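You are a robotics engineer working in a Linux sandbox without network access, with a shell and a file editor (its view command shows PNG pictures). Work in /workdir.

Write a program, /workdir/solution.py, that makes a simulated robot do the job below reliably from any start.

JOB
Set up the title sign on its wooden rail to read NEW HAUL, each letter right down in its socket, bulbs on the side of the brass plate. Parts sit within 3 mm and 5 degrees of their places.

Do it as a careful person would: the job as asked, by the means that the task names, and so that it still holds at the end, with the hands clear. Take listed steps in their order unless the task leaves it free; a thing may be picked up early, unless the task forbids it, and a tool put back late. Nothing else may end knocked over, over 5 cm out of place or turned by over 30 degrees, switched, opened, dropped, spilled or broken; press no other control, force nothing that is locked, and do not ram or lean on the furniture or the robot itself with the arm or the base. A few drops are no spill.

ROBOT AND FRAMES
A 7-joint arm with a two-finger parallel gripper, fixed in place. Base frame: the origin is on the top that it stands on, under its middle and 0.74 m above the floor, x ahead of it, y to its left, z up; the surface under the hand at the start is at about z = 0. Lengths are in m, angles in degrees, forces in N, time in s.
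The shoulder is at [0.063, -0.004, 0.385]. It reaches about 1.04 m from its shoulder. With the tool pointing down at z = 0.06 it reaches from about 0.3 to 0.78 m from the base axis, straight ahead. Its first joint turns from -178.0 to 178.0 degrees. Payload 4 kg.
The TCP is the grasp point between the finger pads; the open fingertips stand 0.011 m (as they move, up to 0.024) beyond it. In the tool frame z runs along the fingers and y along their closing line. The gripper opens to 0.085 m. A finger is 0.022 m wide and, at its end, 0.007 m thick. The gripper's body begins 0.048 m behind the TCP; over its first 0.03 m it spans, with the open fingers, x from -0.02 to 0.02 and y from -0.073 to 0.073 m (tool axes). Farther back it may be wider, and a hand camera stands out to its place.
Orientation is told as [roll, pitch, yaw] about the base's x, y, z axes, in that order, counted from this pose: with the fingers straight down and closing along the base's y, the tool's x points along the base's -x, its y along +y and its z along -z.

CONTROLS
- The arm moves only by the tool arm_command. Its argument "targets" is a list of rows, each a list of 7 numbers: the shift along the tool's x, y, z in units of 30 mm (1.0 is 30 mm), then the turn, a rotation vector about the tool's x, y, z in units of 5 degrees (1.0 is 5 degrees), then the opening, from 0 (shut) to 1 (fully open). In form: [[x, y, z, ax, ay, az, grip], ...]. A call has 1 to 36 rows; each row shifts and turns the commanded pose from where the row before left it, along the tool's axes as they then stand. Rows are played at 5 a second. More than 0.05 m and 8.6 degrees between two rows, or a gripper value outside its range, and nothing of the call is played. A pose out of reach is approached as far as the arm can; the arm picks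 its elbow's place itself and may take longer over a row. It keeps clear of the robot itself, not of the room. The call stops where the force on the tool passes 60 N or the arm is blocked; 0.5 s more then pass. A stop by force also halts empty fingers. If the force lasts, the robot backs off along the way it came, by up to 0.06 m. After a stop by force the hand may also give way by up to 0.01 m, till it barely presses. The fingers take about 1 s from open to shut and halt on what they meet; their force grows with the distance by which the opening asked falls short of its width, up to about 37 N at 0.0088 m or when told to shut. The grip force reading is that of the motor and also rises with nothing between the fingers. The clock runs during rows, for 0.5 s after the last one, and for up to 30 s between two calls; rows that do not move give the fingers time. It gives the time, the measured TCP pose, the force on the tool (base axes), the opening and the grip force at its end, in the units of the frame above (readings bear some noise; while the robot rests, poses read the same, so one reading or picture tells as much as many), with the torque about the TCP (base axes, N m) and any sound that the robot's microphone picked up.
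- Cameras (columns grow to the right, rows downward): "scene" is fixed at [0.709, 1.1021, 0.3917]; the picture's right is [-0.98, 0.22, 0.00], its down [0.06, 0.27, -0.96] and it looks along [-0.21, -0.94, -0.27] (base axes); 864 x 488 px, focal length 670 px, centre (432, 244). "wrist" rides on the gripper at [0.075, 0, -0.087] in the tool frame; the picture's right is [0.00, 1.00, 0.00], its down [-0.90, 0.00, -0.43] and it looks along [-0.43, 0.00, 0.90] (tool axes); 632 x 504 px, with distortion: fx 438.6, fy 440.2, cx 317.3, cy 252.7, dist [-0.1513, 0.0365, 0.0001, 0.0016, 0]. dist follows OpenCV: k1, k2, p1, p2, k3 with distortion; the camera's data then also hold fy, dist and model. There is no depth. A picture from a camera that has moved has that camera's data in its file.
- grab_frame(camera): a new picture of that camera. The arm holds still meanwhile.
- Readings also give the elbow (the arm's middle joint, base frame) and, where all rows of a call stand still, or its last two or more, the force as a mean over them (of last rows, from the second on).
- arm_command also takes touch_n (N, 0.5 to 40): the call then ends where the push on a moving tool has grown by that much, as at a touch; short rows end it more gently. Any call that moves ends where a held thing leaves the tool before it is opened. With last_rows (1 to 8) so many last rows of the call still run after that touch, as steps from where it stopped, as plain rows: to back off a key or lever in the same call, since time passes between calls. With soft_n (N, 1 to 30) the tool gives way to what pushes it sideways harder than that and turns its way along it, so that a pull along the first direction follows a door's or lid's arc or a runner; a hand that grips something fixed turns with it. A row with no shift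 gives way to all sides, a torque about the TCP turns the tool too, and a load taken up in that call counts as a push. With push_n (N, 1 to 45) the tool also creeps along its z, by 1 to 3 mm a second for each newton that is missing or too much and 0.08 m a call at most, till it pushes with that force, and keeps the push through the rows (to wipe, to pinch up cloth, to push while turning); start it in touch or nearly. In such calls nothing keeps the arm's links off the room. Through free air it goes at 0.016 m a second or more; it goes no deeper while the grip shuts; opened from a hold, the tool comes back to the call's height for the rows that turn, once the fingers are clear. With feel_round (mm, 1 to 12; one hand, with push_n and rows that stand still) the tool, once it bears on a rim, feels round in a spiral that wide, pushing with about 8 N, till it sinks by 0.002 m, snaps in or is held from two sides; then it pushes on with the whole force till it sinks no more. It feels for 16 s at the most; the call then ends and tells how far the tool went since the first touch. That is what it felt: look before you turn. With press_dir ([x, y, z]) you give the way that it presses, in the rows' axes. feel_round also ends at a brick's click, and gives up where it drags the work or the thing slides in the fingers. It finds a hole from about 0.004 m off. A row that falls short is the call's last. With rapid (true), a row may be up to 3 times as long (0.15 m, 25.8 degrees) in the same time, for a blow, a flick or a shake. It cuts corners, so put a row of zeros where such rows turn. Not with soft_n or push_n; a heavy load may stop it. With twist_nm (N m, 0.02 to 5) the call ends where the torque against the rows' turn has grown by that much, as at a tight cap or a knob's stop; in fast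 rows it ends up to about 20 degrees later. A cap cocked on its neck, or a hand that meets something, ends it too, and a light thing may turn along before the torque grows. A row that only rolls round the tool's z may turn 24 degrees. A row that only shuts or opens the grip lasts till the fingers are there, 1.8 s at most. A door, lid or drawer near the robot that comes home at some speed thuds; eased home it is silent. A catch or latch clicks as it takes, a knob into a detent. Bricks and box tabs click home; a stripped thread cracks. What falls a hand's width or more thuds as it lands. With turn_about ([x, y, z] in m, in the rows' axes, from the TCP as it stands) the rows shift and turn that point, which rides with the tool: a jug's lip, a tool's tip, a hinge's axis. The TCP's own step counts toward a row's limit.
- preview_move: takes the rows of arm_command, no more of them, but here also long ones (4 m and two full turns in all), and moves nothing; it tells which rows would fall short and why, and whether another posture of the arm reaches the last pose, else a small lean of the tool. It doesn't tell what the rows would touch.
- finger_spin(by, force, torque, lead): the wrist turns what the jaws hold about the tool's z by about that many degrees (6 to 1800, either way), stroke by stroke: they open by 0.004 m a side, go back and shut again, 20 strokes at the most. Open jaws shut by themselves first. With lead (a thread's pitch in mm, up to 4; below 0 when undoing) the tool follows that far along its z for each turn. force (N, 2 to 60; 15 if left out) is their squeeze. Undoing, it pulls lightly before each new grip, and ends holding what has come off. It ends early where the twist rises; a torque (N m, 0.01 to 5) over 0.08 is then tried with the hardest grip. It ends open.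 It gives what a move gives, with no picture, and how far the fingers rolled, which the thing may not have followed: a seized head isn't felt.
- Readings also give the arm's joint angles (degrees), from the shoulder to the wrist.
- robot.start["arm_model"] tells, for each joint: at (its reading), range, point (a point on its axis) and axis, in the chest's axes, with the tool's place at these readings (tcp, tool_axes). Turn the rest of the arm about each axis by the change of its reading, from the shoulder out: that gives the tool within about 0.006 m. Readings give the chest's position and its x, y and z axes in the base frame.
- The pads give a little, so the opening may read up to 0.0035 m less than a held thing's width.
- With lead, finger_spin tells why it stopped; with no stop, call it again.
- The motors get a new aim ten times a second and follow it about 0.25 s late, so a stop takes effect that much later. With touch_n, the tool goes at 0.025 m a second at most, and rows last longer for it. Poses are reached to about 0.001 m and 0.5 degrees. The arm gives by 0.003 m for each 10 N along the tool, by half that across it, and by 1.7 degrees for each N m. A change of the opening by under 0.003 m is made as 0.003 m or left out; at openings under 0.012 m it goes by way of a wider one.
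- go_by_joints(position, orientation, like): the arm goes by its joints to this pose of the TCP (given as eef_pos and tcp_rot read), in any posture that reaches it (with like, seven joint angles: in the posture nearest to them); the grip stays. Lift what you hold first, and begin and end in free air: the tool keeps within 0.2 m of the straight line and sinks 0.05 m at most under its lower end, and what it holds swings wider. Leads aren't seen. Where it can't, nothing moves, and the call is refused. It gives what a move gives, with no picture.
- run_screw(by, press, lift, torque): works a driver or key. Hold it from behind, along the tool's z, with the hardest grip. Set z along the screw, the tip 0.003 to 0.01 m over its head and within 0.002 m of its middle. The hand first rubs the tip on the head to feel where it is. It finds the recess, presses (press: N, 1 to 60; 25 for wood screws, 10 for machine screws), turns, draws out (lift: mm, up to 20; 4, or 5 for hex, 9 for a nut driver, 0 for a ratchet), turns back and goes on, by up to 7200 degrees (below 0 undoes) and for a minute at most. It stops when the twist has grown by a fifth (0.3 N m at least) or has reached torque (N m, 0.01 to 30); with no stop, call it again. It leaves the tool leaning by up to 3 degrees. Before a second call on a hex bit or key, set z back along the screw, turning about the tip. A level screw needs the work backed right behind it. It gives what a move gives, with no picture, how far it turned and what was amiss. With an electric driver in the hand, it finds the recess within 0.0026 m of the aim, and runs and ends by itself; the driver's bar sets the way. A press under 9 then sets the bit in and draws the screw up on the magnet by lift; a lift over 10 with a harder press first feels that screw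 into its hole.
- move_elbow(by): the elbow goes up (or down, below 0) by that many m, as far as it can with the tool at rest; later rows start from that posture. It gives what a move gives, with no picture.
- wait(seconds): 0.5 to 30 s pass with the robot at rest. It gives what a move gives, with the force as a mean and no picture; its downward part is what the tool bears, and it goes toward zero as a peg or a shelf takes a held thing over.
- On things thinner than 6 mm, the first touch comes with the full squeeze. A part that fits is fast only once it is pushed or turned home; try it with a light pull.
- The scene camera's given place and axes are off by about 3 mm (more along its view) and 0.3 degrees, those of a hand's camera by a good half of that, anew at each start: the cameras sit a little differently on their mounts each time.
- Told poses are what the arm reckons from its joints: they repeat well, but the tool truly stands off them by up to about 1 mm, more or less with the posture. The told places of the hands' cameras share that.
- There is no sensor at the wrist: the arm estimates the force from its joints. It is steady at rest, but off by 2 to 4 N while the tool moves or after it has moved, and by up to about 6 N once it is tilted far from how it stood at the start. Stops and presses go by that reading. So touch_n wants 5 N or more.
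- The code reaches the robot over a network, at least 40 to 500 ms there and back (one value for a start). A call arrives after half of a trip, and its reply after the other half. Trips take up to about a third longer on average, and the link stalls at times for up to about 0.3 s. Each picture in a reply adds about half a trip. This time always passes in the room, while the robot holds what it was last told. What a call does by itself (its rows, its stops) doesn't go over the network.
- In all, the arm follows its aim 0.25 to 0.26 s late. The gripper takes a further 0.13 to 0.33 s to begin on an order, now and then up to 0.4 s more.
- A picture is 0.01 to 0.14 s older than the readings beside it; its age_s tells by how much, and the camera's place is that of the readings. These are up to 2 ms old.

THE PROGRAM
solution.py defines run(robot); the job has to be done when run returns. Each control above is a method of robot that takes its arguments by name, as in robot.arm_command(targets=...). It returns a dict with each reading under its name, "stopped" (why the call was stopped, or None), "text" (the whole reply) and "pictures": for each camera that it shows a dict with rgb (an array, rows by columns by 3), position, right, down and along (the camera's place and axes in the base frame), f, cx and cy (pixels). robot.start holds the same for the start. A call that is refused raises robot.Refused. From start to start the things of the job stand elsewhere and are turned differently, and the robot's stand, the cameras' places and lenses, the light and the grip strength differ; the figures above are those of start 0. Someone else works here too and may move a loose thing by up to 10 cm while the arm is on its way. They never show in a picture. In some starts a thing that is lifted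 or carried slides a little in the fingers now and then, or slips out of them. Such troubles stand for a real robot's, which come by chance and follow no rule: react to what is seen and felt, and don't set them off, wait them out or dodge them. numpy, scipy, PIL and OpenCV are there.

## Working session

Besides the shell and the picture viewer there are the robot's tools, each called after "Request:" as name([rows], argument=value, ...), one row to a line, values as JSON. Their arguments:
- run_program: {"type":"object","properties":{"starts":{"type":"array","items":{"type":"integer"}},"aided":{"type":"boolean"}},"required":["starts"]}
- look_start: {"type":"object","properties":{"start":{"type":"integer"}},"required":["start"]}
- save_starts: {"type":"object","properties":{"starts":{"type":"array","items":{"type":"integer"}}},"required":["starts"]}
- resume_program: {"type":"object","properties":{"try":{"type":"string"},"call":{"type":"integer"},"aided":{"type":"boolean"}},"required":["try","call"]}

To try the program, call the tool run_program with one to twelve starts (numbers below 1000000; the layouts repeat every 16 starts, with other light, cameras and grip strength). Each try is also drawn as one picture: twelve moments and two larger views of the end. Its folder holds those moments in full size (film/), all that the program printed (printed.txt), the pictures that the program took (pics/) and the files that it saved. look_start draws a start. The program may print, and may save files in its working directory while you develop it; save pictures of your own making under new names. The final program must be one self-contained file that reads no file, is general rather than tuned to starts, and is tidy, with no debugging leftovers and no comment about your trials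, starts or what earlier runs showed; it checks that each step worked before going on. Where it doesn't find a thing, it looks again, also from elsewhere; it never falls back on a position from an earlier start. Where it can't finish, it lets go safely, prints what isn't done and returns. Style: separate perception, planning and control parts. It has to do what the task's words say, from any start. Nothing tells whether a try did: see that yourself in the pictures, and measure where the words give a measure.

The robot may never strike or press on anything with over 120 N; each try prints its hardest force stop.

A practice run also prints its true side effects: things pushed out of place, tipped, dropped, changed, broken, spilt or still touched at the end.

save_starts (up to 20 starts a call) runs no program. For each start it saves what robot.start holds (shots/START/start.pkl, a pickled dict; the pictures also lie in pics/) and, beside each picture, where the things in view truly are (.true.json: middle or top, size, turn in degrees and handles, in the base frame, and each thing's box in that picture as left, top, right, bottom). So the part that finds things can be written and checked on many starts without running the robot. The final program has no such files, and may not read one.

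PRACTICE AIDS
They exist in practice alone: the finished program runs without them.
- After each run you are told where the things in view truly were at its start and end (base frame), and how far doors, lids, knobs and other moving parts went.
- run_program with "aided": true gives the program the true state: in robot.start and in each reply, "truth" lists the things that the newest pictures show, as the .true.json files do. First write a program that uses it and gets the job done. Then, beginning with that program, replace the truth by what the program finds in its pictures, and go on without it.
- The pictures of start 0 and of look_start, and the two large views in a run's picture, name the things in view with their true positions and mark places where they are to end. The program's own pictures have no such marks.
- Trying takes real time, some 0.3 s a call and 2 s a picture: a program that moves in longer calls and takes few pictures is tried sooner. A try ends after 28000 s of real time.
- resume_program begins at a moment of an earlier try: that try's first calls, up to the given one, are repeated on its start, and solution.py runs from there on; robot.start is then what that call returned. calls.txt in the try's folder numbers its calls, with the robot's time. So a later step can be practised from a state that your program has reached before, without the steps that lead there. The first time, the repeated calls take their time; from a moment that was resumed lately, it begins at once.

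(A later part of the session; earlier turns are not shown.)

View /workdir/v/a.png

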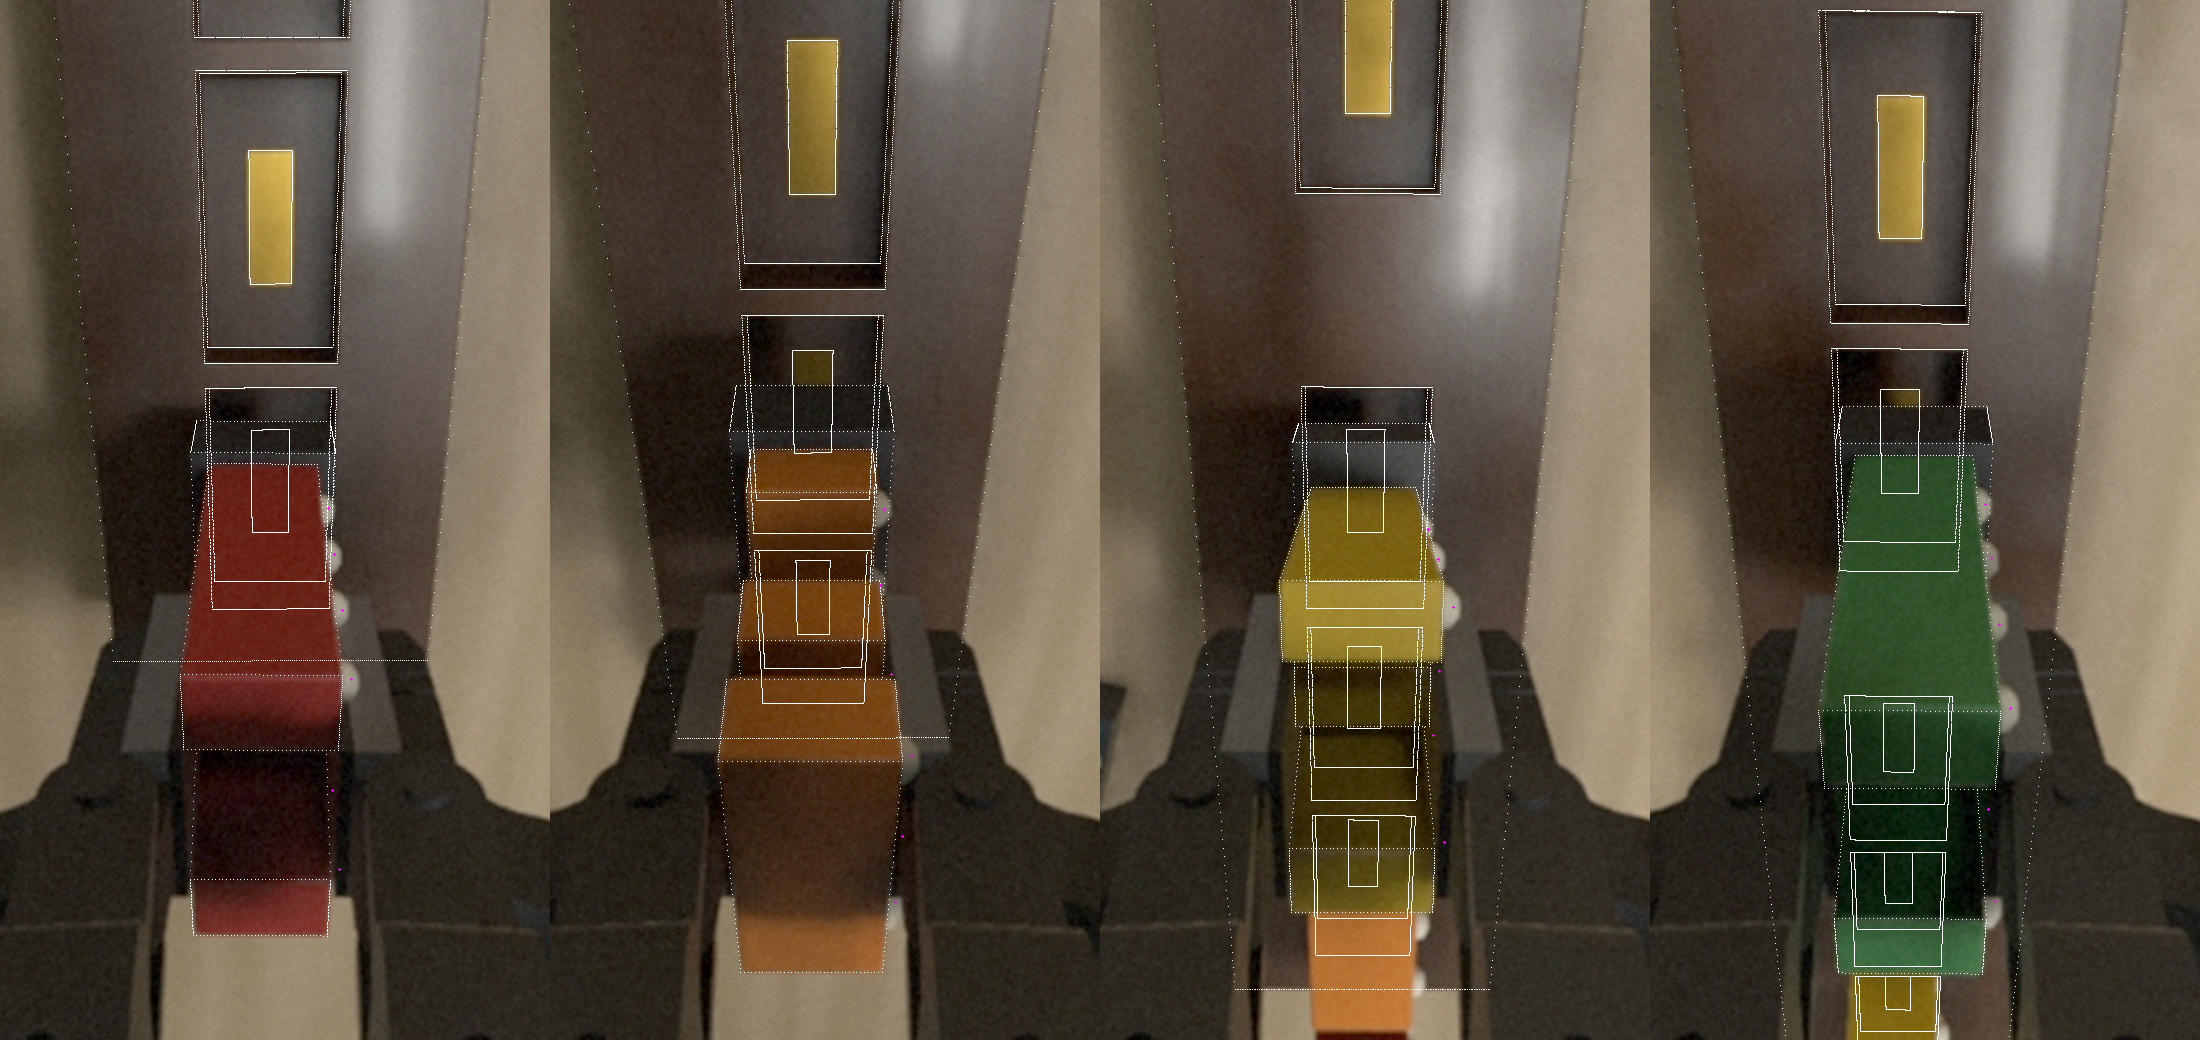

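```bash
cd /workdir && ls && wc -l src/*.py dev/*.py && cat src/a_geometry.py src/b_models.py
```

```text
dev
pics
runs
shots
solution.py
src
start0
v
   132 src/a_geometry.py
   108 src/b_models.py
   269 src/c_perception.py
   363 src/d_parts.py
   872 dev/_all.py
   105 dev/ba.py
    31 dev/base.py
    39 dev/col.py
    17 dev/e1.py
    38 dev/e2.py
    38 dev/e3.py
    32 dev/e4.py
    29 dev/e5.py
    14 dev/e6.py
    35 dev/lib.py
    23 dev/path.py
    26 dev/rect.py
     7 dev/sheet.py
     8 dev/t1.py
    14 dev/t10.py
    47 dev/t2.py
     7 dev/t3.py
    12 dev/t4.py
    30 dev/t5.py
    21 dev/t6.py
    21 dev/t7.py
    17 dev/t8.py
     8 dev/t9.py
    14 dev/v1.py
     9 dev/v2.py
  2386 total
"""Sets up the title sign: NEW HAUL on the wooden rail, bulbs towards the brass plate.

Parts of this file: geometry and part models, perception, planning, control, the job.
Poses are 4 x 4 matrices in the base frame, lengths are in m and angles in degrees.
"""
import itertools
from dataclasses import dataclass, field, replace
from functools import lru_cache

import cv2
import numpy as np
from scipy import ndimage
from scipy.spatial import cKDTree
from scipy.spatial.transform import Rotation

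MM = 0.001


# ======================================================================================
# Geometry
# ======================================================================================

def shift(x=0.0, y=0.0, z=0.0):
    pose = np.eye(4)
    pose[:3, 3] = x, y, z
    return pose


def turn(x=0.0, y=0.0, z=0.0):
    """The pose of a turn by the rotation vector (x, y, z)."""
    pose = np.eye(4)
    pose[:3, :3] = cv2.Rodrigues(np.radians(np.array([x, y, z], float)))[0]
    return pose


def inverse(pose):
    result = np.eye(4)
    result[:3, :3] = pose[:3, :3].T
    result[:3, 3] = -pose[:3, :3].T @ pose[:3, 3]
    return result


def carry(pose, points):
    return np.asarray(points) @ pose[:3, :3].T + pose[:3, 3]


def nudge(pose, step):
    """The pose shifted by step[:3] and turned by step[3:], along its own axes."""
    return pose @ shift(*step[:3]) @ turn(*step[3:])


def offset(pose, other):
    """The step that nudges pose onto other."""
    relative = inverse(pose) @ other
    return np.r_[relative[:3, 3], Rotation.from_matrix(relative[:3, :3]).as_rotvec(degrees=True)]


def apart(pose, other):
    """Distance and angle between two poses."""
    step = offset(pose, other)
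    return np.linalg.norm(step[:3]), np.linalg.norm(step[3:])


def heading(vector):
    return np.degrees(np.arctan2(vector[1], vector[0]))


def wrap(angle):
    return (angle + 180.0) % 360.0 - 180.0


def unit(vectors):
    return vectors / np.maximum(np.linalg.norm(vectors, axis=-1, keepdims=True), 1e-12)


class Solid:
    """A convex prism: a polygon in the x-z plane, drawn out from y0 to y1."""

    def __init__(self, polygon, y0, y1):
        polygon = np.asarray(polygon, float)
        self.corners = np.array([(x, y, z) for y in (y0, y1) for x, z in polygon])
        normals, levels = [(0, -1, 0), (0, 1, 0)], [-y0, y1]
        for a, b in zip(polygon, np.roll(polygon, -1, 0)):
            if np.linalg.norm(b - a) > 1e-7:
                normal = unit(np.array([b[1] - a[1], a[0] - b[0]]))
                normal *= np.sign(normal @ (a - polygon.mean(0)))
                normals.append((normal[0], 0, normal[1]))
                levels.append(normal @ a)
        self.normals, self.levels = np.array(normals, float), np.array(levels)

    def crossed(self, eye, points, margin=0.0):
        """How far each sight line from eye to a point runs inside the solid, grown by a margin."""
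        lines = points - eye
        rate = lines @ self.normals.T
        rate[np.abs(rate) < 1e-12] = 1e-12
        at = (self.levels + margin - self.normals @ eye) / rate
        enter = np.where(rate < 0, at, 0.0).max(1).clip(0, None)
        leave = np.where(rate > 0, at, 1.0).min(1).clip(None, 1)
        return (leave - enter).clip(0, None) * np.linalg.norm(lines, axis=1)

    def distance(self, points):
        """A lower bound of each point's distance from the solid, below 0 inside."""
        return (points @ self.normals.T - self.levels).max(-1)


def box(x0, x1, y0, y1, z0, z1):
    return Solid([(x0, z0), (x1, z0), (x1, z1), (x0, z1)], y0, y1)


def ring(points):
    return list(zip(points, points[1:] + points[:1]))


def rectangle(x0, x1, y0, y1, z):
    return ring([(x0, y0, z), (x1, y0, z), (x1, y1, z), (x0, y1, z)])


def prism_edges(polygon, y0, y1):
    return (ring([(x, y0, z) for x, z in polygon]) + ring([(x, y1, z) for x, z in polygon])
            + [((x, y0, z), (x, y1, z)) for x, z in polygon])


def trapezoids(loops):
    """Cuts an outline with holes into level trapezoids."""
    sides = [(a, b) for loop in loops for a, b in ring(loop) if a[1] != b[1]]
    levels = sorted({z for loop in loops for _, z in loop})
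    for low, high in zip(levels, levels[1:]):
        cuts = sorted(([a[0] + (b[0] - a[0]) * (z - a[1]) / (b[1] - a[1]) for z in (low, high)]
                       for a, b in sides if min(a[1], b[1]) <= low and max(a[1], b[1]) >= high), key=sum)
        for left, right in zip(cuts[::2], cuts[1::2]):
            yield [(left[0], low), (right[0], low), (right[1], high), (left[1], high)]


# ======================================================================================
# Part models. A part's x runs the way one reads, its y to the back, its z up.
# ======================================================================================

def mirrored(half):
    return half + [(-x, z) for x, z in reversed(half) if x]


def paired(half):
    return half + [(-x, z) for x, z in half if x]


class Letter:
    """A coloured letter with bulbs on its front, on a black foot. Figures come in mm."""
    HEIGHT, THICKNESS = 72 * MM, 18 * MM
    FOOT_LENGTH, FOOT_WIDTH, FOOT_HEIGHT = 48 * MM, 24 * MM, 16 * MM
    BULB_RADIUS = 2.8 * MM
    MIDDLE = np.array([0, 0, 36 * MM])

    def __init__(self, name, colour, socket, outline, bulbs, grips):
        self.name, self.colour, self.socket = name, colour, socket * MM
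        loops = [[(x * MM, z * MM) for x, z in loop] for loop in outline]
        half = self.THICKNESS / 2
        x, y = self.FOOT_LENGTH / 2, self.FOOT_WIDTH / 2
        foot = [(-x, 2 * MM), (x, 2 * MM), (x, self.FOOT_HEIGHT), (-x, self.FOOT_HEIGHT)]
        self.foot = Solid(foot, -y, y)
        self.strokes = [Solid(piece, -half, half) for piece in trapezoids(loops)]
        self.solids = [self.foot] + self.strokes
        self.pieces = np.array([solid.corners for solid in self.solids])
        self.hull = [box(-x, x, -y, y, 0, self.FOOT_HEIGHT), box(-x, x, -y, half, 0, self.HEIGHT)]
        self.edges = np.array(sum((prism_edges(loop, -half, half) for loop in loops), prism_edges(foot, -y, y)))
        self.bulbs = np.array([(x * MM, -half - 1.8 * MM, z * MM) for x, z in bulbs])
        self.grips = [(x * MM, z * MM) for x, z in grips]
        self.corners = np.unique(self.edges.reshape(-1, 3), axis=0)
        self.seat = shift(self.socket, 0, Rail.HEIGHT - Rail.SOCKET_DEPTH)


class Rail:
    LENGTH, WIDTH, HEIGHT = 430 * MM, 70 * MM, 30 * MM
    SOCKET_LENGTH, SOCKET_WIDTH, SOCKET_DEPTH = 49.2 * MM, 25.2 * MM, 12 * MM
    MIDDLE = np.array([0, 0, 15 * MM])
    name = "rail"

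    def __init__(self, sockets):
        x, y, top, floor = self.LENGTH / 2, self.WIDTH / 2, self.HEIGHT, self.HEIGHT - self.SOCKET_DEPTH
        dx, dy = self.SOCKET_LENGTH / 2, self.SOCKET_WIDTH / 2
        edges = prism_edges([(-x, 3 * MM), (x, 3 * MM), (x, top), (-x, top)], -y, y)
        for at in sockets:
            edges += rectangle(at - dx, at + dx, -dy, dy, top) + rectangle(at - dx, at + dx, -dy, dy, floor)
            edges += rectangle(at - 12 * MM, at + 12 * MM, -4 * MM, 4 * MM, floor + 0.3 * MM)
        self.edges = np.array(edges)
        walls = np.array([-x] + [at + side for at in sockets for side in (-dx, dx)] + [x]).reshape(-1, 2)
        self.solids = [box(-x, x, -y, y, 3 * MM, floor), box(-x, x, -y, -dy, floor, top),
                       box(-x, x, dy, y, floor, top)] + [box(a, b, -dy, dy, floor, top) for a, b in walls]
        self.hull = [box(-x, x, -y, y, 0, top)]
        self.contacts = np.array([(at, 0, floor) for at in sockets])


class Hand:
    """The gripper's shape at an opening, in the tool frame."""
    FULL_OPENING = 85 * MM
    CAMERA, CAMERA_SLANT = np.array([75, 0, -87]) * MM, 25.5

    def __init__(self, opening):
        h = opening / MM / 2
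        tip = np.sqrt(57.1 ** 2 - (h - 5.5) ** 2) - 33.1
        finger = [(11, [(h, tip), (h + 7, tip), (h + 7, tip - 38), (h, tip - 38)]),
                  (8, [(h + 7, tip - 3), (h + 14, tip - 6), (h + 18, tip - 38), (h + 7, tip - 38)]),
                  (20, [(h + 1, tip - 39), (h + 18, tip - 36), (40, -90), (6, -90)]),
                  (14, [(h + 14, tip - 39), (h + 34, tip - 40), (72, -82), (40, -90)])]
        links = [(depth, [(side * y, z) for y, z in corners]) for depth, corners in finger for side in (-1, 1)]
        self.tip = tip * MM
        self.pieces = np.array([[(x, y, z) for x in (-depth, depth) for y, z in corners] for depth, corners in links]) * MM
        self.hull = [box(*np.c_[pad.min(0), pad.max(0)].ravel()) for pad in self.pieces[:2]]
        points = [(x, *point) for depth, corners in links for x in (-depth, 0, depth) for a, b in ring(corners)
                  for point in np.linspace(a, b, 2 + int(np.hypot(*np.subtract(a, b)) / 11))[1:]]
        for z, radius in ((-80, 25), (-103, 39), (-137, 49), (-180, 49), (-230, 49), (-300, 52)):
            points += [(radius * np.cos(a), radius * np.sin(a), z) for a in np.radians(range(0, 360, 24))]
        points += itertools.product((58, 78, 98), (-16, 0, 16), (-80, -100, -120))
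        points += itertools.product((-58, -35), (-16, 0, 16), (-83, -121))
        points += itertools.product((-20, 0, 20), (-12, 0, 12), (-62,))
        self.surface = np.array(points) * MM


COLUMN = [(16.5, z) for z in (21.5, 36.3, 51, 65.7)]
LEFT_COLUMN = [(-x, z) for x, z in COLUMN]
WORD = [
    Letter("N", "red", -177,
           [[(-22, 16), (-11, 16), (-11, 53), (11, 16), (22, 16), (22, 72), (11, 72), (11, 36), (-11, 72), (-22, 72)]],
           paired(COLUMN) + [(-5, 51.3), (5, 35.5)], [(0, 55), (-8, 57), (9, 57)]),
    Letter("E", "orange", -123,
           [[(-22, 16), (21, 16), (21, 27), (-11, 27), (-11, 38.5), (15, 38.5), (15, 49.5), (-11, 49.5),
             (-11, 61.3), (21, 61.3), (21, 72), (-22, 72)]],
           LEFT_COLUMN + [(-1, 66), (14, 66), (3, 44), (-1, 21.5), (14, 21.5)], [(0, 57), (-9, 57), (7, 57)]),
    Letter("W", "yellow", -69, [mirrored([(0, 40.8), (6, 16), (16, 16), (23, 72), (13, 72), (9, 39.5), (4.5, 58)])],
           paired([(17, 66), (14.6, 45), (11, 23), (0, 51)]), [(0, 55), (-9, 57), (9, 57)]),
    Letter("H", "green", 15, [mirrored([(11, 38.5), (11, 16), (22, 16), (22, 72), (11, 72), (11, 49.5)])],
           paired(COLUMN + [(0, 44)]), [(-6, 55), (6, 55), (-11, 57), (11, 57)]),
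    Letter("A", "teal", 69, [mirrored([(7.8, 28.3), (11.2, 16), (22, 16), (7, 72)]), mirrored([(5.2, 38.2), (0, 58.4)])],
           paired([(0, 65.5), (6, 53.5), (10, 38), (0, 32.5), (15, 21.5)]), [(0, 55), (-6, 55), (6, 55)]),
    Letter("U", "blue", 123, [mirrored([(13, 16), (22, 25), (22, 72), (11, 72), (11, 27)])],
           paired([(16.5, 65.5), (16.5, 49.5), (16.5, 33.5), (7, 21)]), [(-12, 55), (12, 55)]),
    Letter("L", "purple", 177, [[(-22, 16), (20, 16), (20, 27), (-11, 27), (-11, 72), (-22, 72)]],
           LEFT_COLUMN + [(-1, 21.5), (14, 21.5)], [(-12, 55), (-16, 57)]),
]
RAIL = Rail([letter.socket for letter in WORD])
```

```bash
cd /workdir && cat src/c_perception.py
```

```text
# ======================================================================================
# Perception: pictures
# ======================================================================================

# Colours are told by their tint, log(red / green) and log(blue / green), counted from the table's.
TABLE_TINT = np.array([0.14, -0.28])
TINTS = {
    "wood": [(-0.06, 0.2), (0.14, 0.18), (0.35, 0), (0.6, -0.3), (0.3, -0.5), (0.13, -0.2), (0.04, 0)],
    "table": [(-0.1, 0.13), (-0.03, 0.13), (0.05, 0.02), (0.1, -0.08), (0.08, -0.17), (-0.02, -0.17)],
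    "red": [(0.38, 0.05), (0.62, 0.14), (0.62, 0.28), (3, 0.3), (3, -0.8), (0.9, -0.35), (0.45, -0.08)],
    "orange": [(0.24, -0.03), (0.33, 0), (0.75, -0.5), (1.2, -3), (0.45, -3), (0.31, -0.5)],
    "yellow": [(-0.05, -0.4), (0.18, -0.4), (0.35, -3), (-0.1, -3)],
    "green": [(-0.28, 0), (-0.15, -0.15), (-1.5, -3), (-3, -1.1)],
    "teal": [(-0.35, 0.05), (-0.35, 0.27), (-3, 0.55), (-3, -0.45)],
    "blue": [(-0.1, 0.47), (-0.3, 0.37), (-3, 1.2), (-1.5, 2.5), (-0.15, 0.9)],
    "purple": [(-0.02, 0.45), (0.16, 0.3), (0.4, 0.58), (1.2, 1.6), (1.2, 3), (0.2, 1.6)],
    "pink": [(0.2, 0.2), (0.38, 0.09), (0.6, 0.16), (0.6, 0.3), (0.9, 0.5), (0.8, 0.7), (0.25, 0.4)],
}
KINDS = ["hidden", "other", "dark"] + list(TINTS)
HIDDEN, OTHER, DARK, WOOD, TABLE = range(5)
TINT_CHART = np.full((601, 601), OTHER, np.uint8)
for kind, outline in TINTS.items():
    cv2.fillPoly(TINT_CHART, [np.int32(np.array(outline) * 100 + 300.5)], KINDS.index(kind))


class View:
    """A picture without distortion, with its camera's pose and the kind of thing at each pixel."""

    def __init__(self, picture, tool=None, opening=None):
        height, width = picture["rgb"].shape[:2]
        border = 40 if "dist" in picture else 0
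        self.size = width + 2 * border, height + 2 * border
        self.focal, self.centre = picture["f"], np.array(self.size) / 2
        lens = np.array([[self.focal, 0, picture["cx"] - 0.5],
                         [0, picture.get("fy", self.focal), picture["cy"] - 0.5], [0, 0, 1]])
        self.pinhole = np.array([[self.focal, 0, self.centre[0]], [0, self.focal, self.centre[1]], [0, 0, 1]])
        u, v = cv2.initUndistortRectifyMap(lens, np.array(picture.get("dist", [0.0] * 5)), None, self.pinhole,
                                           self.size, cv2.CV_32FC1)
        self.image = cv2.remap(picture["rgb"].astype(np.float32), u, v, cv2.INTER_CUBIC,
                               borderMode=cv2.BORDER_REPLICATE).clip(0, 255)
        self.pose = shift(*picture["position"])
        axes = np.array([picture["right"], picture["down"], picture["along"]]).T
        self.pose[:3, :3] = Rotation.from_matrix(axes).as_matrix()
        self.eye, self.tool = self.pose[:3, 3], tool
        self.outside = (u < 2) | (u > width - 3) | (v < 2) | (v > height - 3)
        self.hand = None if tool is None else Hand(opening)
        self.hidden = self.outside if tool is None else self.outside | self.cover(carry(tool, self.hand.pieces), 3)
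        self.bare_kinds, self.level = self._classify()
        self.kinds = np.where(self.hidden, HIDDEN, self.bare_kinds).astype(np.uint8)

    def _classify(self):
        smooth = cv2.GaussianBlur(self.image, (0, 0), 0.9) + 3
        tint, value = np.log(smooth[..., [0, 2]] / smooth[..., [1]]), smooth.max(2)
        table_tint, level = TABLE_TINT, 140.0
        for reach in (0.14, 0.08):
            alike = (np.abs(tint - table_tint).max(2) < reach) & (value > 70) & ~self.hidden
            if alike.mean() > 0.05:
                table_tint, level = np.median(tint[alike], 0), np.median(value[alike])
        tint, value = tint - table_tint, value / level
        cell = np.int32(tint.clip(-2.9, 2.9) * 100 + 300.5)
        kinds = TINT_CHART[cell[..., 1], cell[..., 0]]
        reddish = (kinds == KINDS.index("red")) | (kinds == KINDS.index("orange"))
        kinds[reddish & (value < 0.6) & (np.linalg.norm(tint, axis=2) < 0.7)] = WOOD
        kinds[(kinds == WOOD) & (value > 0.9)] = OTHER
        kinds[value < np.choose(kinds.clip(WOOD - 1, TABLE + 1) - WOOD + 1, (0.4, 0.18, 0.3, 0.13))] = DARK
        kinds[self.outside] = HIDDEN
        return kinds, level

    def texture(self):
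        """The products xx, xy and yy of the picture's slopes, with the dark parts brought up."""
        smooth = cv2.GaussianBlur(np.sqrt(self.image * np.float32(self.level)), (0, 0), 1.5)
        y, x = np.gradient(smooth, axis=(0, 1))
        return np.dstack([(x * x).sum(2), (x * y).sum(2), (y * y).sum(2)])

    def project(self, points):
        local = carry(inverse(self.pose), points)
        return self.centre + self.focal * local[..., :2] / np.maximum(local[..., 2:], 5 * MM)

    def scale(self, point):
        """Pixels per m at a point."""
        return self.focal / max((point - self.eye) @ self.pose[:3, 2], 5 * MM)

    def ground(self, pixel, z):
        """Where a pixel's sight line comes down to the height z."""
        ray = self.pose[:3, :3] @ np.r_[(pixel - self.centre) / self.focal, 1]
        return self.eye + ray * (z - self.eye[2]) / min(ray[2], -1e-3)

    def cover(self, pieces, grow=0):
        """The pixels that convex pieces, given by their corners, cover."""
        mask = paint(np.zeros(self.size[::-1], np.uint8), self.project(pieces))
        return cv2.dilate(mask, np.ones((2 * grow + 1, 2 * grow + 1), np.uint8)).astype(bool)

    def read(self, layer, pixels, beyond=0):
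        """A layer's values at the given pixels."""
        column, row = np.moveaxis(np.rint(pixels).astype(int), -1, 0)
        inside = (column >= 0) & (column < self.size[0]) & (row >= 0) & (row < self.size[1])
        return np.where(inside, layer[row.clip(0, self.size[1] - 1), column.clip(0, self.size[0] - 1)], beyond)

    def hide(self, pieces):
        self.hidden = self.hidden | self.cover(pieces, 4)
        self.kinds[self.hidden] = HIDDEN

    def mapping(self, grid, z):
        """The homography from the cells of a grid at the height z to pixels."""
        plane = np.array([[grid.cell, 0, grid.corner[0]], [0, grid.cell, grid.corner[1]], [0, 0, z], [0, 0, 1]])
        return self.pinhole @ (inverse(self.pose) @ plane)[:3]

    def from_above(self, layer, grid, z):
        """A layer as it lies on a grid at the height z."""
        mapping = self.mapping(grid, z)
        result = cv2.warpPerspective(layer, mapping, (grid.count, grid.count), flags=cv2.INTER_NEAREST | cv2.WARP_INVERSE_MAP)
        steps = np.arange(grid.count)
        return result * (mapping[2, 0] * steps + mapping[2, 1] * steps[:, None] + mapping[2, 2] > 0.02)


class Grid:
    """Square cells over the table; rows run along y and columns along x."""

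    def __init__(self, centre, side, cell):
        self.cell, self.count = cell, int(side / cell)
        self.corner = np.asarray(centre[:2]) - side / 2

    def index(self, points):
        return (np.asarray(points)[..., :2] - self.corner) / self.cell

    def point(self, row, column):
        return self.corner + self.cell * np.stack([column, row], -1)


def paint(canvas, outlines, value=1):
    """Fills the convex hull of each set of pixels."""
    for outline in np.int32(np.clip(outlines, -9999, 9999) * 16):
        cv2.fillConvexPoly(canvas, cv2.convexHull(outline), value, cv2.LINE_8, 4)
    return canvas


# ======================================================================================
# Perception: fitting a part's edges to pictures
# ======================================================================================

class Trace:
    """Points on the edges of a part that a view shows, and the picture's contrast across each."""
    STEP = 0.5

    def __init__(self, view, part, pose, reach, screens, held):
        ends = view.project(carry(pose, part.edges))
        lengths = np.linalg.norm(ends[:, 1] - ends[:, 0], axis=1)
        counts = np.where(lengths < 7, 0, ((lengths - 4) // 4).clip(1, 60)).astype(int)
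        edge = np.repeat(np.arange(len(counts)), counts)
        place = (np.arange(len(edge)) - np.repeat(counts.cumsum() - counts, counts) + 0.5) / counts[edge]
        place = (3 + place * (lengths[edge] - 6)) / lengths[edge]
        points = part.edges[edge, 0] + (part.edges[edge, 1] - part.edges[edge, 0]) * place[:, None]
        along = unit(ends[:, 1] - ends[:, 0])[edge]
        across = np.c_[-along[:, 1], along[:, 0]]
        pixels = view.project(carry(pose, points))
        keep = in_sight(view, part, pose, points, [(view.hand, view.tool)] if held else screens)
        for side in (-3, 3):
            keep &= ~view.read(view.outside if held else view.hidden, pixels + side * across, True)
        keep[keep] = self._alone(pixels[keep], along[keep], across[keep])
        self.view, self.reach = view, reach
        self.points, self.pixels, self.across = points[keep], pixels[keep], across[keep]
        self.offsets = np.arange(-reach - 2, reach + 2.01, self.STEP)
        self.contrast = self._profile(along[keep])

    @staticmethod
    def _alone(pixels, along, across):
        """Which points have no parallel edge so near that the two blur into one."""
        i, j = cKDTree(pixels).query_pairs(5, output_type="ndarray").T
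        gap = np.abs(((pixels[i] - pixels[j]) * across[i]).sum(1))
        crowded = (gap > 0.05) & (gap < 3.5) & (np.abs((along[i] * along[j]).sum(1)) > 0.9)
        return ~np.isin(np.arange(len(pixels)), np.r_[i[crowded], j[crowded]])

    def _profile(self, along):
        if not len(along):
            return np.zeros((0, len(self.offsets)))
        spots = (self.pixels[:, None, None] + self.across[:, None, None] * self.offsets[:, None, None]
                 + along[:, None, None] * np.arange(-2, 3)[:, None]).astype(np.float32).reshape(len(along), -1, 2)
        values = cv2.remap(self.view.image, spots, None, cv2.INTER_LINEAR, borderMode=cv2.BORDER_REPLICATE)
        values = values.reshape(len(along), -1, 5, 3).mean(2)
        return np.linalg.norm(ndimage.gaussian_filter1d(values, 1.4, axis=1, order=1), axis=2) / self.STEP

    def matches(self):
        """How far across each point the picture's edge lies, and how plain it is, from 0 to 1."""
        left, middle, right = self.contrast[:, :-2], self.contrast[:, 1:-1], self.contrast[:, 2:]
        offsets = self.offsets[1:-1]
        merit = middle * ((middle > left) & (middle >= right) & (middle > 2) & (np.abs(offsets) <= self.reach))
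        best = np.arange(len(merit)), (merit * np.exp(-0.85 * (offsets / self.reach) ** 2)).argmax(1)
        bend = np.minimum(left[best] - 2 * middle[best] + right[best], -1e-6)
        fine = (0.5 * (left[best] - right[best]) / bend).clip(-1, 1)
        return offsets[best[1]] + self.STEP * fine, (merit[best] / 6).clip(0, 1)

    def rates(self, pivot, relative):
        """By how many pixels each point moves across for a unit of each kind of nudge of the pivot."""
        moved = [self.view.project(carry(nudge(pivot, step) @ relative, self.points)) for step in np.eye(6) * 1e-4]
        return ((np.array(moved) - self.pixels) * self.across).sum(2).T / 1e-4


def in_sight(view, part, pose, points, screens=()):
    """Which points of a part neither it nor the screens, (part, pose) pairs, hide."""
    eye = carry(inverse(pose), view.eye)
    seen = sum(solid.crossed(eye, points) for solid in part.solids) < 0.2 * MM
    for screen, screen_pose in screens:
        into = inverse(screen_pose)
        for solid in screen.hull:
            seen &= solid.crossed(carry(into, view.eye), carry(into @ pose, points), 1.5 * MM) == 0
    return seen


def nudges(*ranges):
    """The poses of all nudges from six lists of values, in mm and degrees."""
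    steps = np.stack(np.meshgrid(*ranges, indexing="ij"), -1)
    poses = np.zeros(steps.shape[:-1] + (4, 4))
    poses[..., :3, :3] = Rotation.from_rotvec(steps[..., 3:].reshape(-1, 3), degrees=True).as_matrix().reshape(poses.shape[:-2] + (3, 3))
    poses[..., :3, 3], poses[..., 3, 3] = steps[..., :3] * MM, 1
    return poses.squeeze()


def rank_by_edges(part, pose, views, trials, screens=(), held=False):
    """From a lattice of trial poses near a pose, those that lay the edges on the most contrast, the best first."""
    flat = trials.reshape(-1, 4, 4).astype(np.float32)
    merit = np.zeros(len(flat))
    for view in views:
        trace = Trace(view, part, pose, 2, screens, held)
        if len(trace.points):
            points = np.float32(np.c_[trace.points, np.ones(len(trace.points))])
            spots = np.float32(view.pinhole @ inverse(view.pose)[:3]) @ flat @ points.T
            pixels = np.moveaxis(spots[:, :2] / np.maximum(spots[:, 2:], 5 * MM), 1, 2)
            xx, xy, yy = np.moveaxis(cv2.remap(view.texture(), pixels, None, cv2.INTER_LINEAR), 2, 0)
            x, y = np.float32(trace.across.T)
            merit += np.tanh(np.sqrt((xx * x * x + 2 * xy * x * y + yy * y * y).clip(0, None)) / 2.5).sum(1)
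    merit = merit.reshape(trials.shape[:-2])
    peaks = merit == ndimage.maximum_filter(merit, 3)
    return trials[peaks][np.argsort(-merit[peaks])]


def fit_edges(part, pose, views, spread, screens=(), held=False, reaches=(5, 4, 3, 2, 2)):
    """Fits a pose to the pictures; spread tells how large each kind of nudge may be.

    The nudges are along the part's axes, or the tool's for a part that is held.
    Gives the pose and the share of the edge points in sight that lie on a picture's edge.
    """
    pivot = views[0].tool if held else pose
    first, relative = pivot, inverse(pivot) @ pose
    stiffness, support = np.diag(1 / np.square(spread)), 0.0
    for reach in reaches:
        traces = [Trace(view, part, pivot @ relative, reach, screens, held) for view in views]
        traces = [trace for trace in traces if len(trace.points)]
        if not traces:
            return pose, 0.0
        gaps, plain = np.concatenate([trace.matches() for trace in traces], axis=1)
        rates, step = np.concatenate([trace.rates(pivot, relative) for trace in traces]), np.zeros(6)
        for width in (reach / 2, reach / 3, reach / 4):
            weights = plain / (1 + ((gaps - rates @ step) / width) ** 2) / width ** 2 / 4
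            step = np.linalg.solve(rates.T @ (rates * weights[:, None]) + stiffness,
                                   rates.T @ (weights * gaps) + stiffness @ offset(pivot, first))
        pivot = nudge(pivot, step)
        support = np.sum((np.abs(gaps - rates @ step) < 1) & (plain > 0)) / max(len(gaps), 30)
    return pivot @ relative, support


def spread_of(x, y, z, roll, pitch, yaw):
    return np.array([x * MM, y * MM, z * MM, roll, pitch, yaw])


STANDING = spread_of(10, 10, 1.5, 0.3, 0.3, 15)
ANYHOW = spread_of(8, 8, 8, 10, 10, 10)
HELD = spread_of(5, 2, 5, 0.6, 6, 0.6)
```

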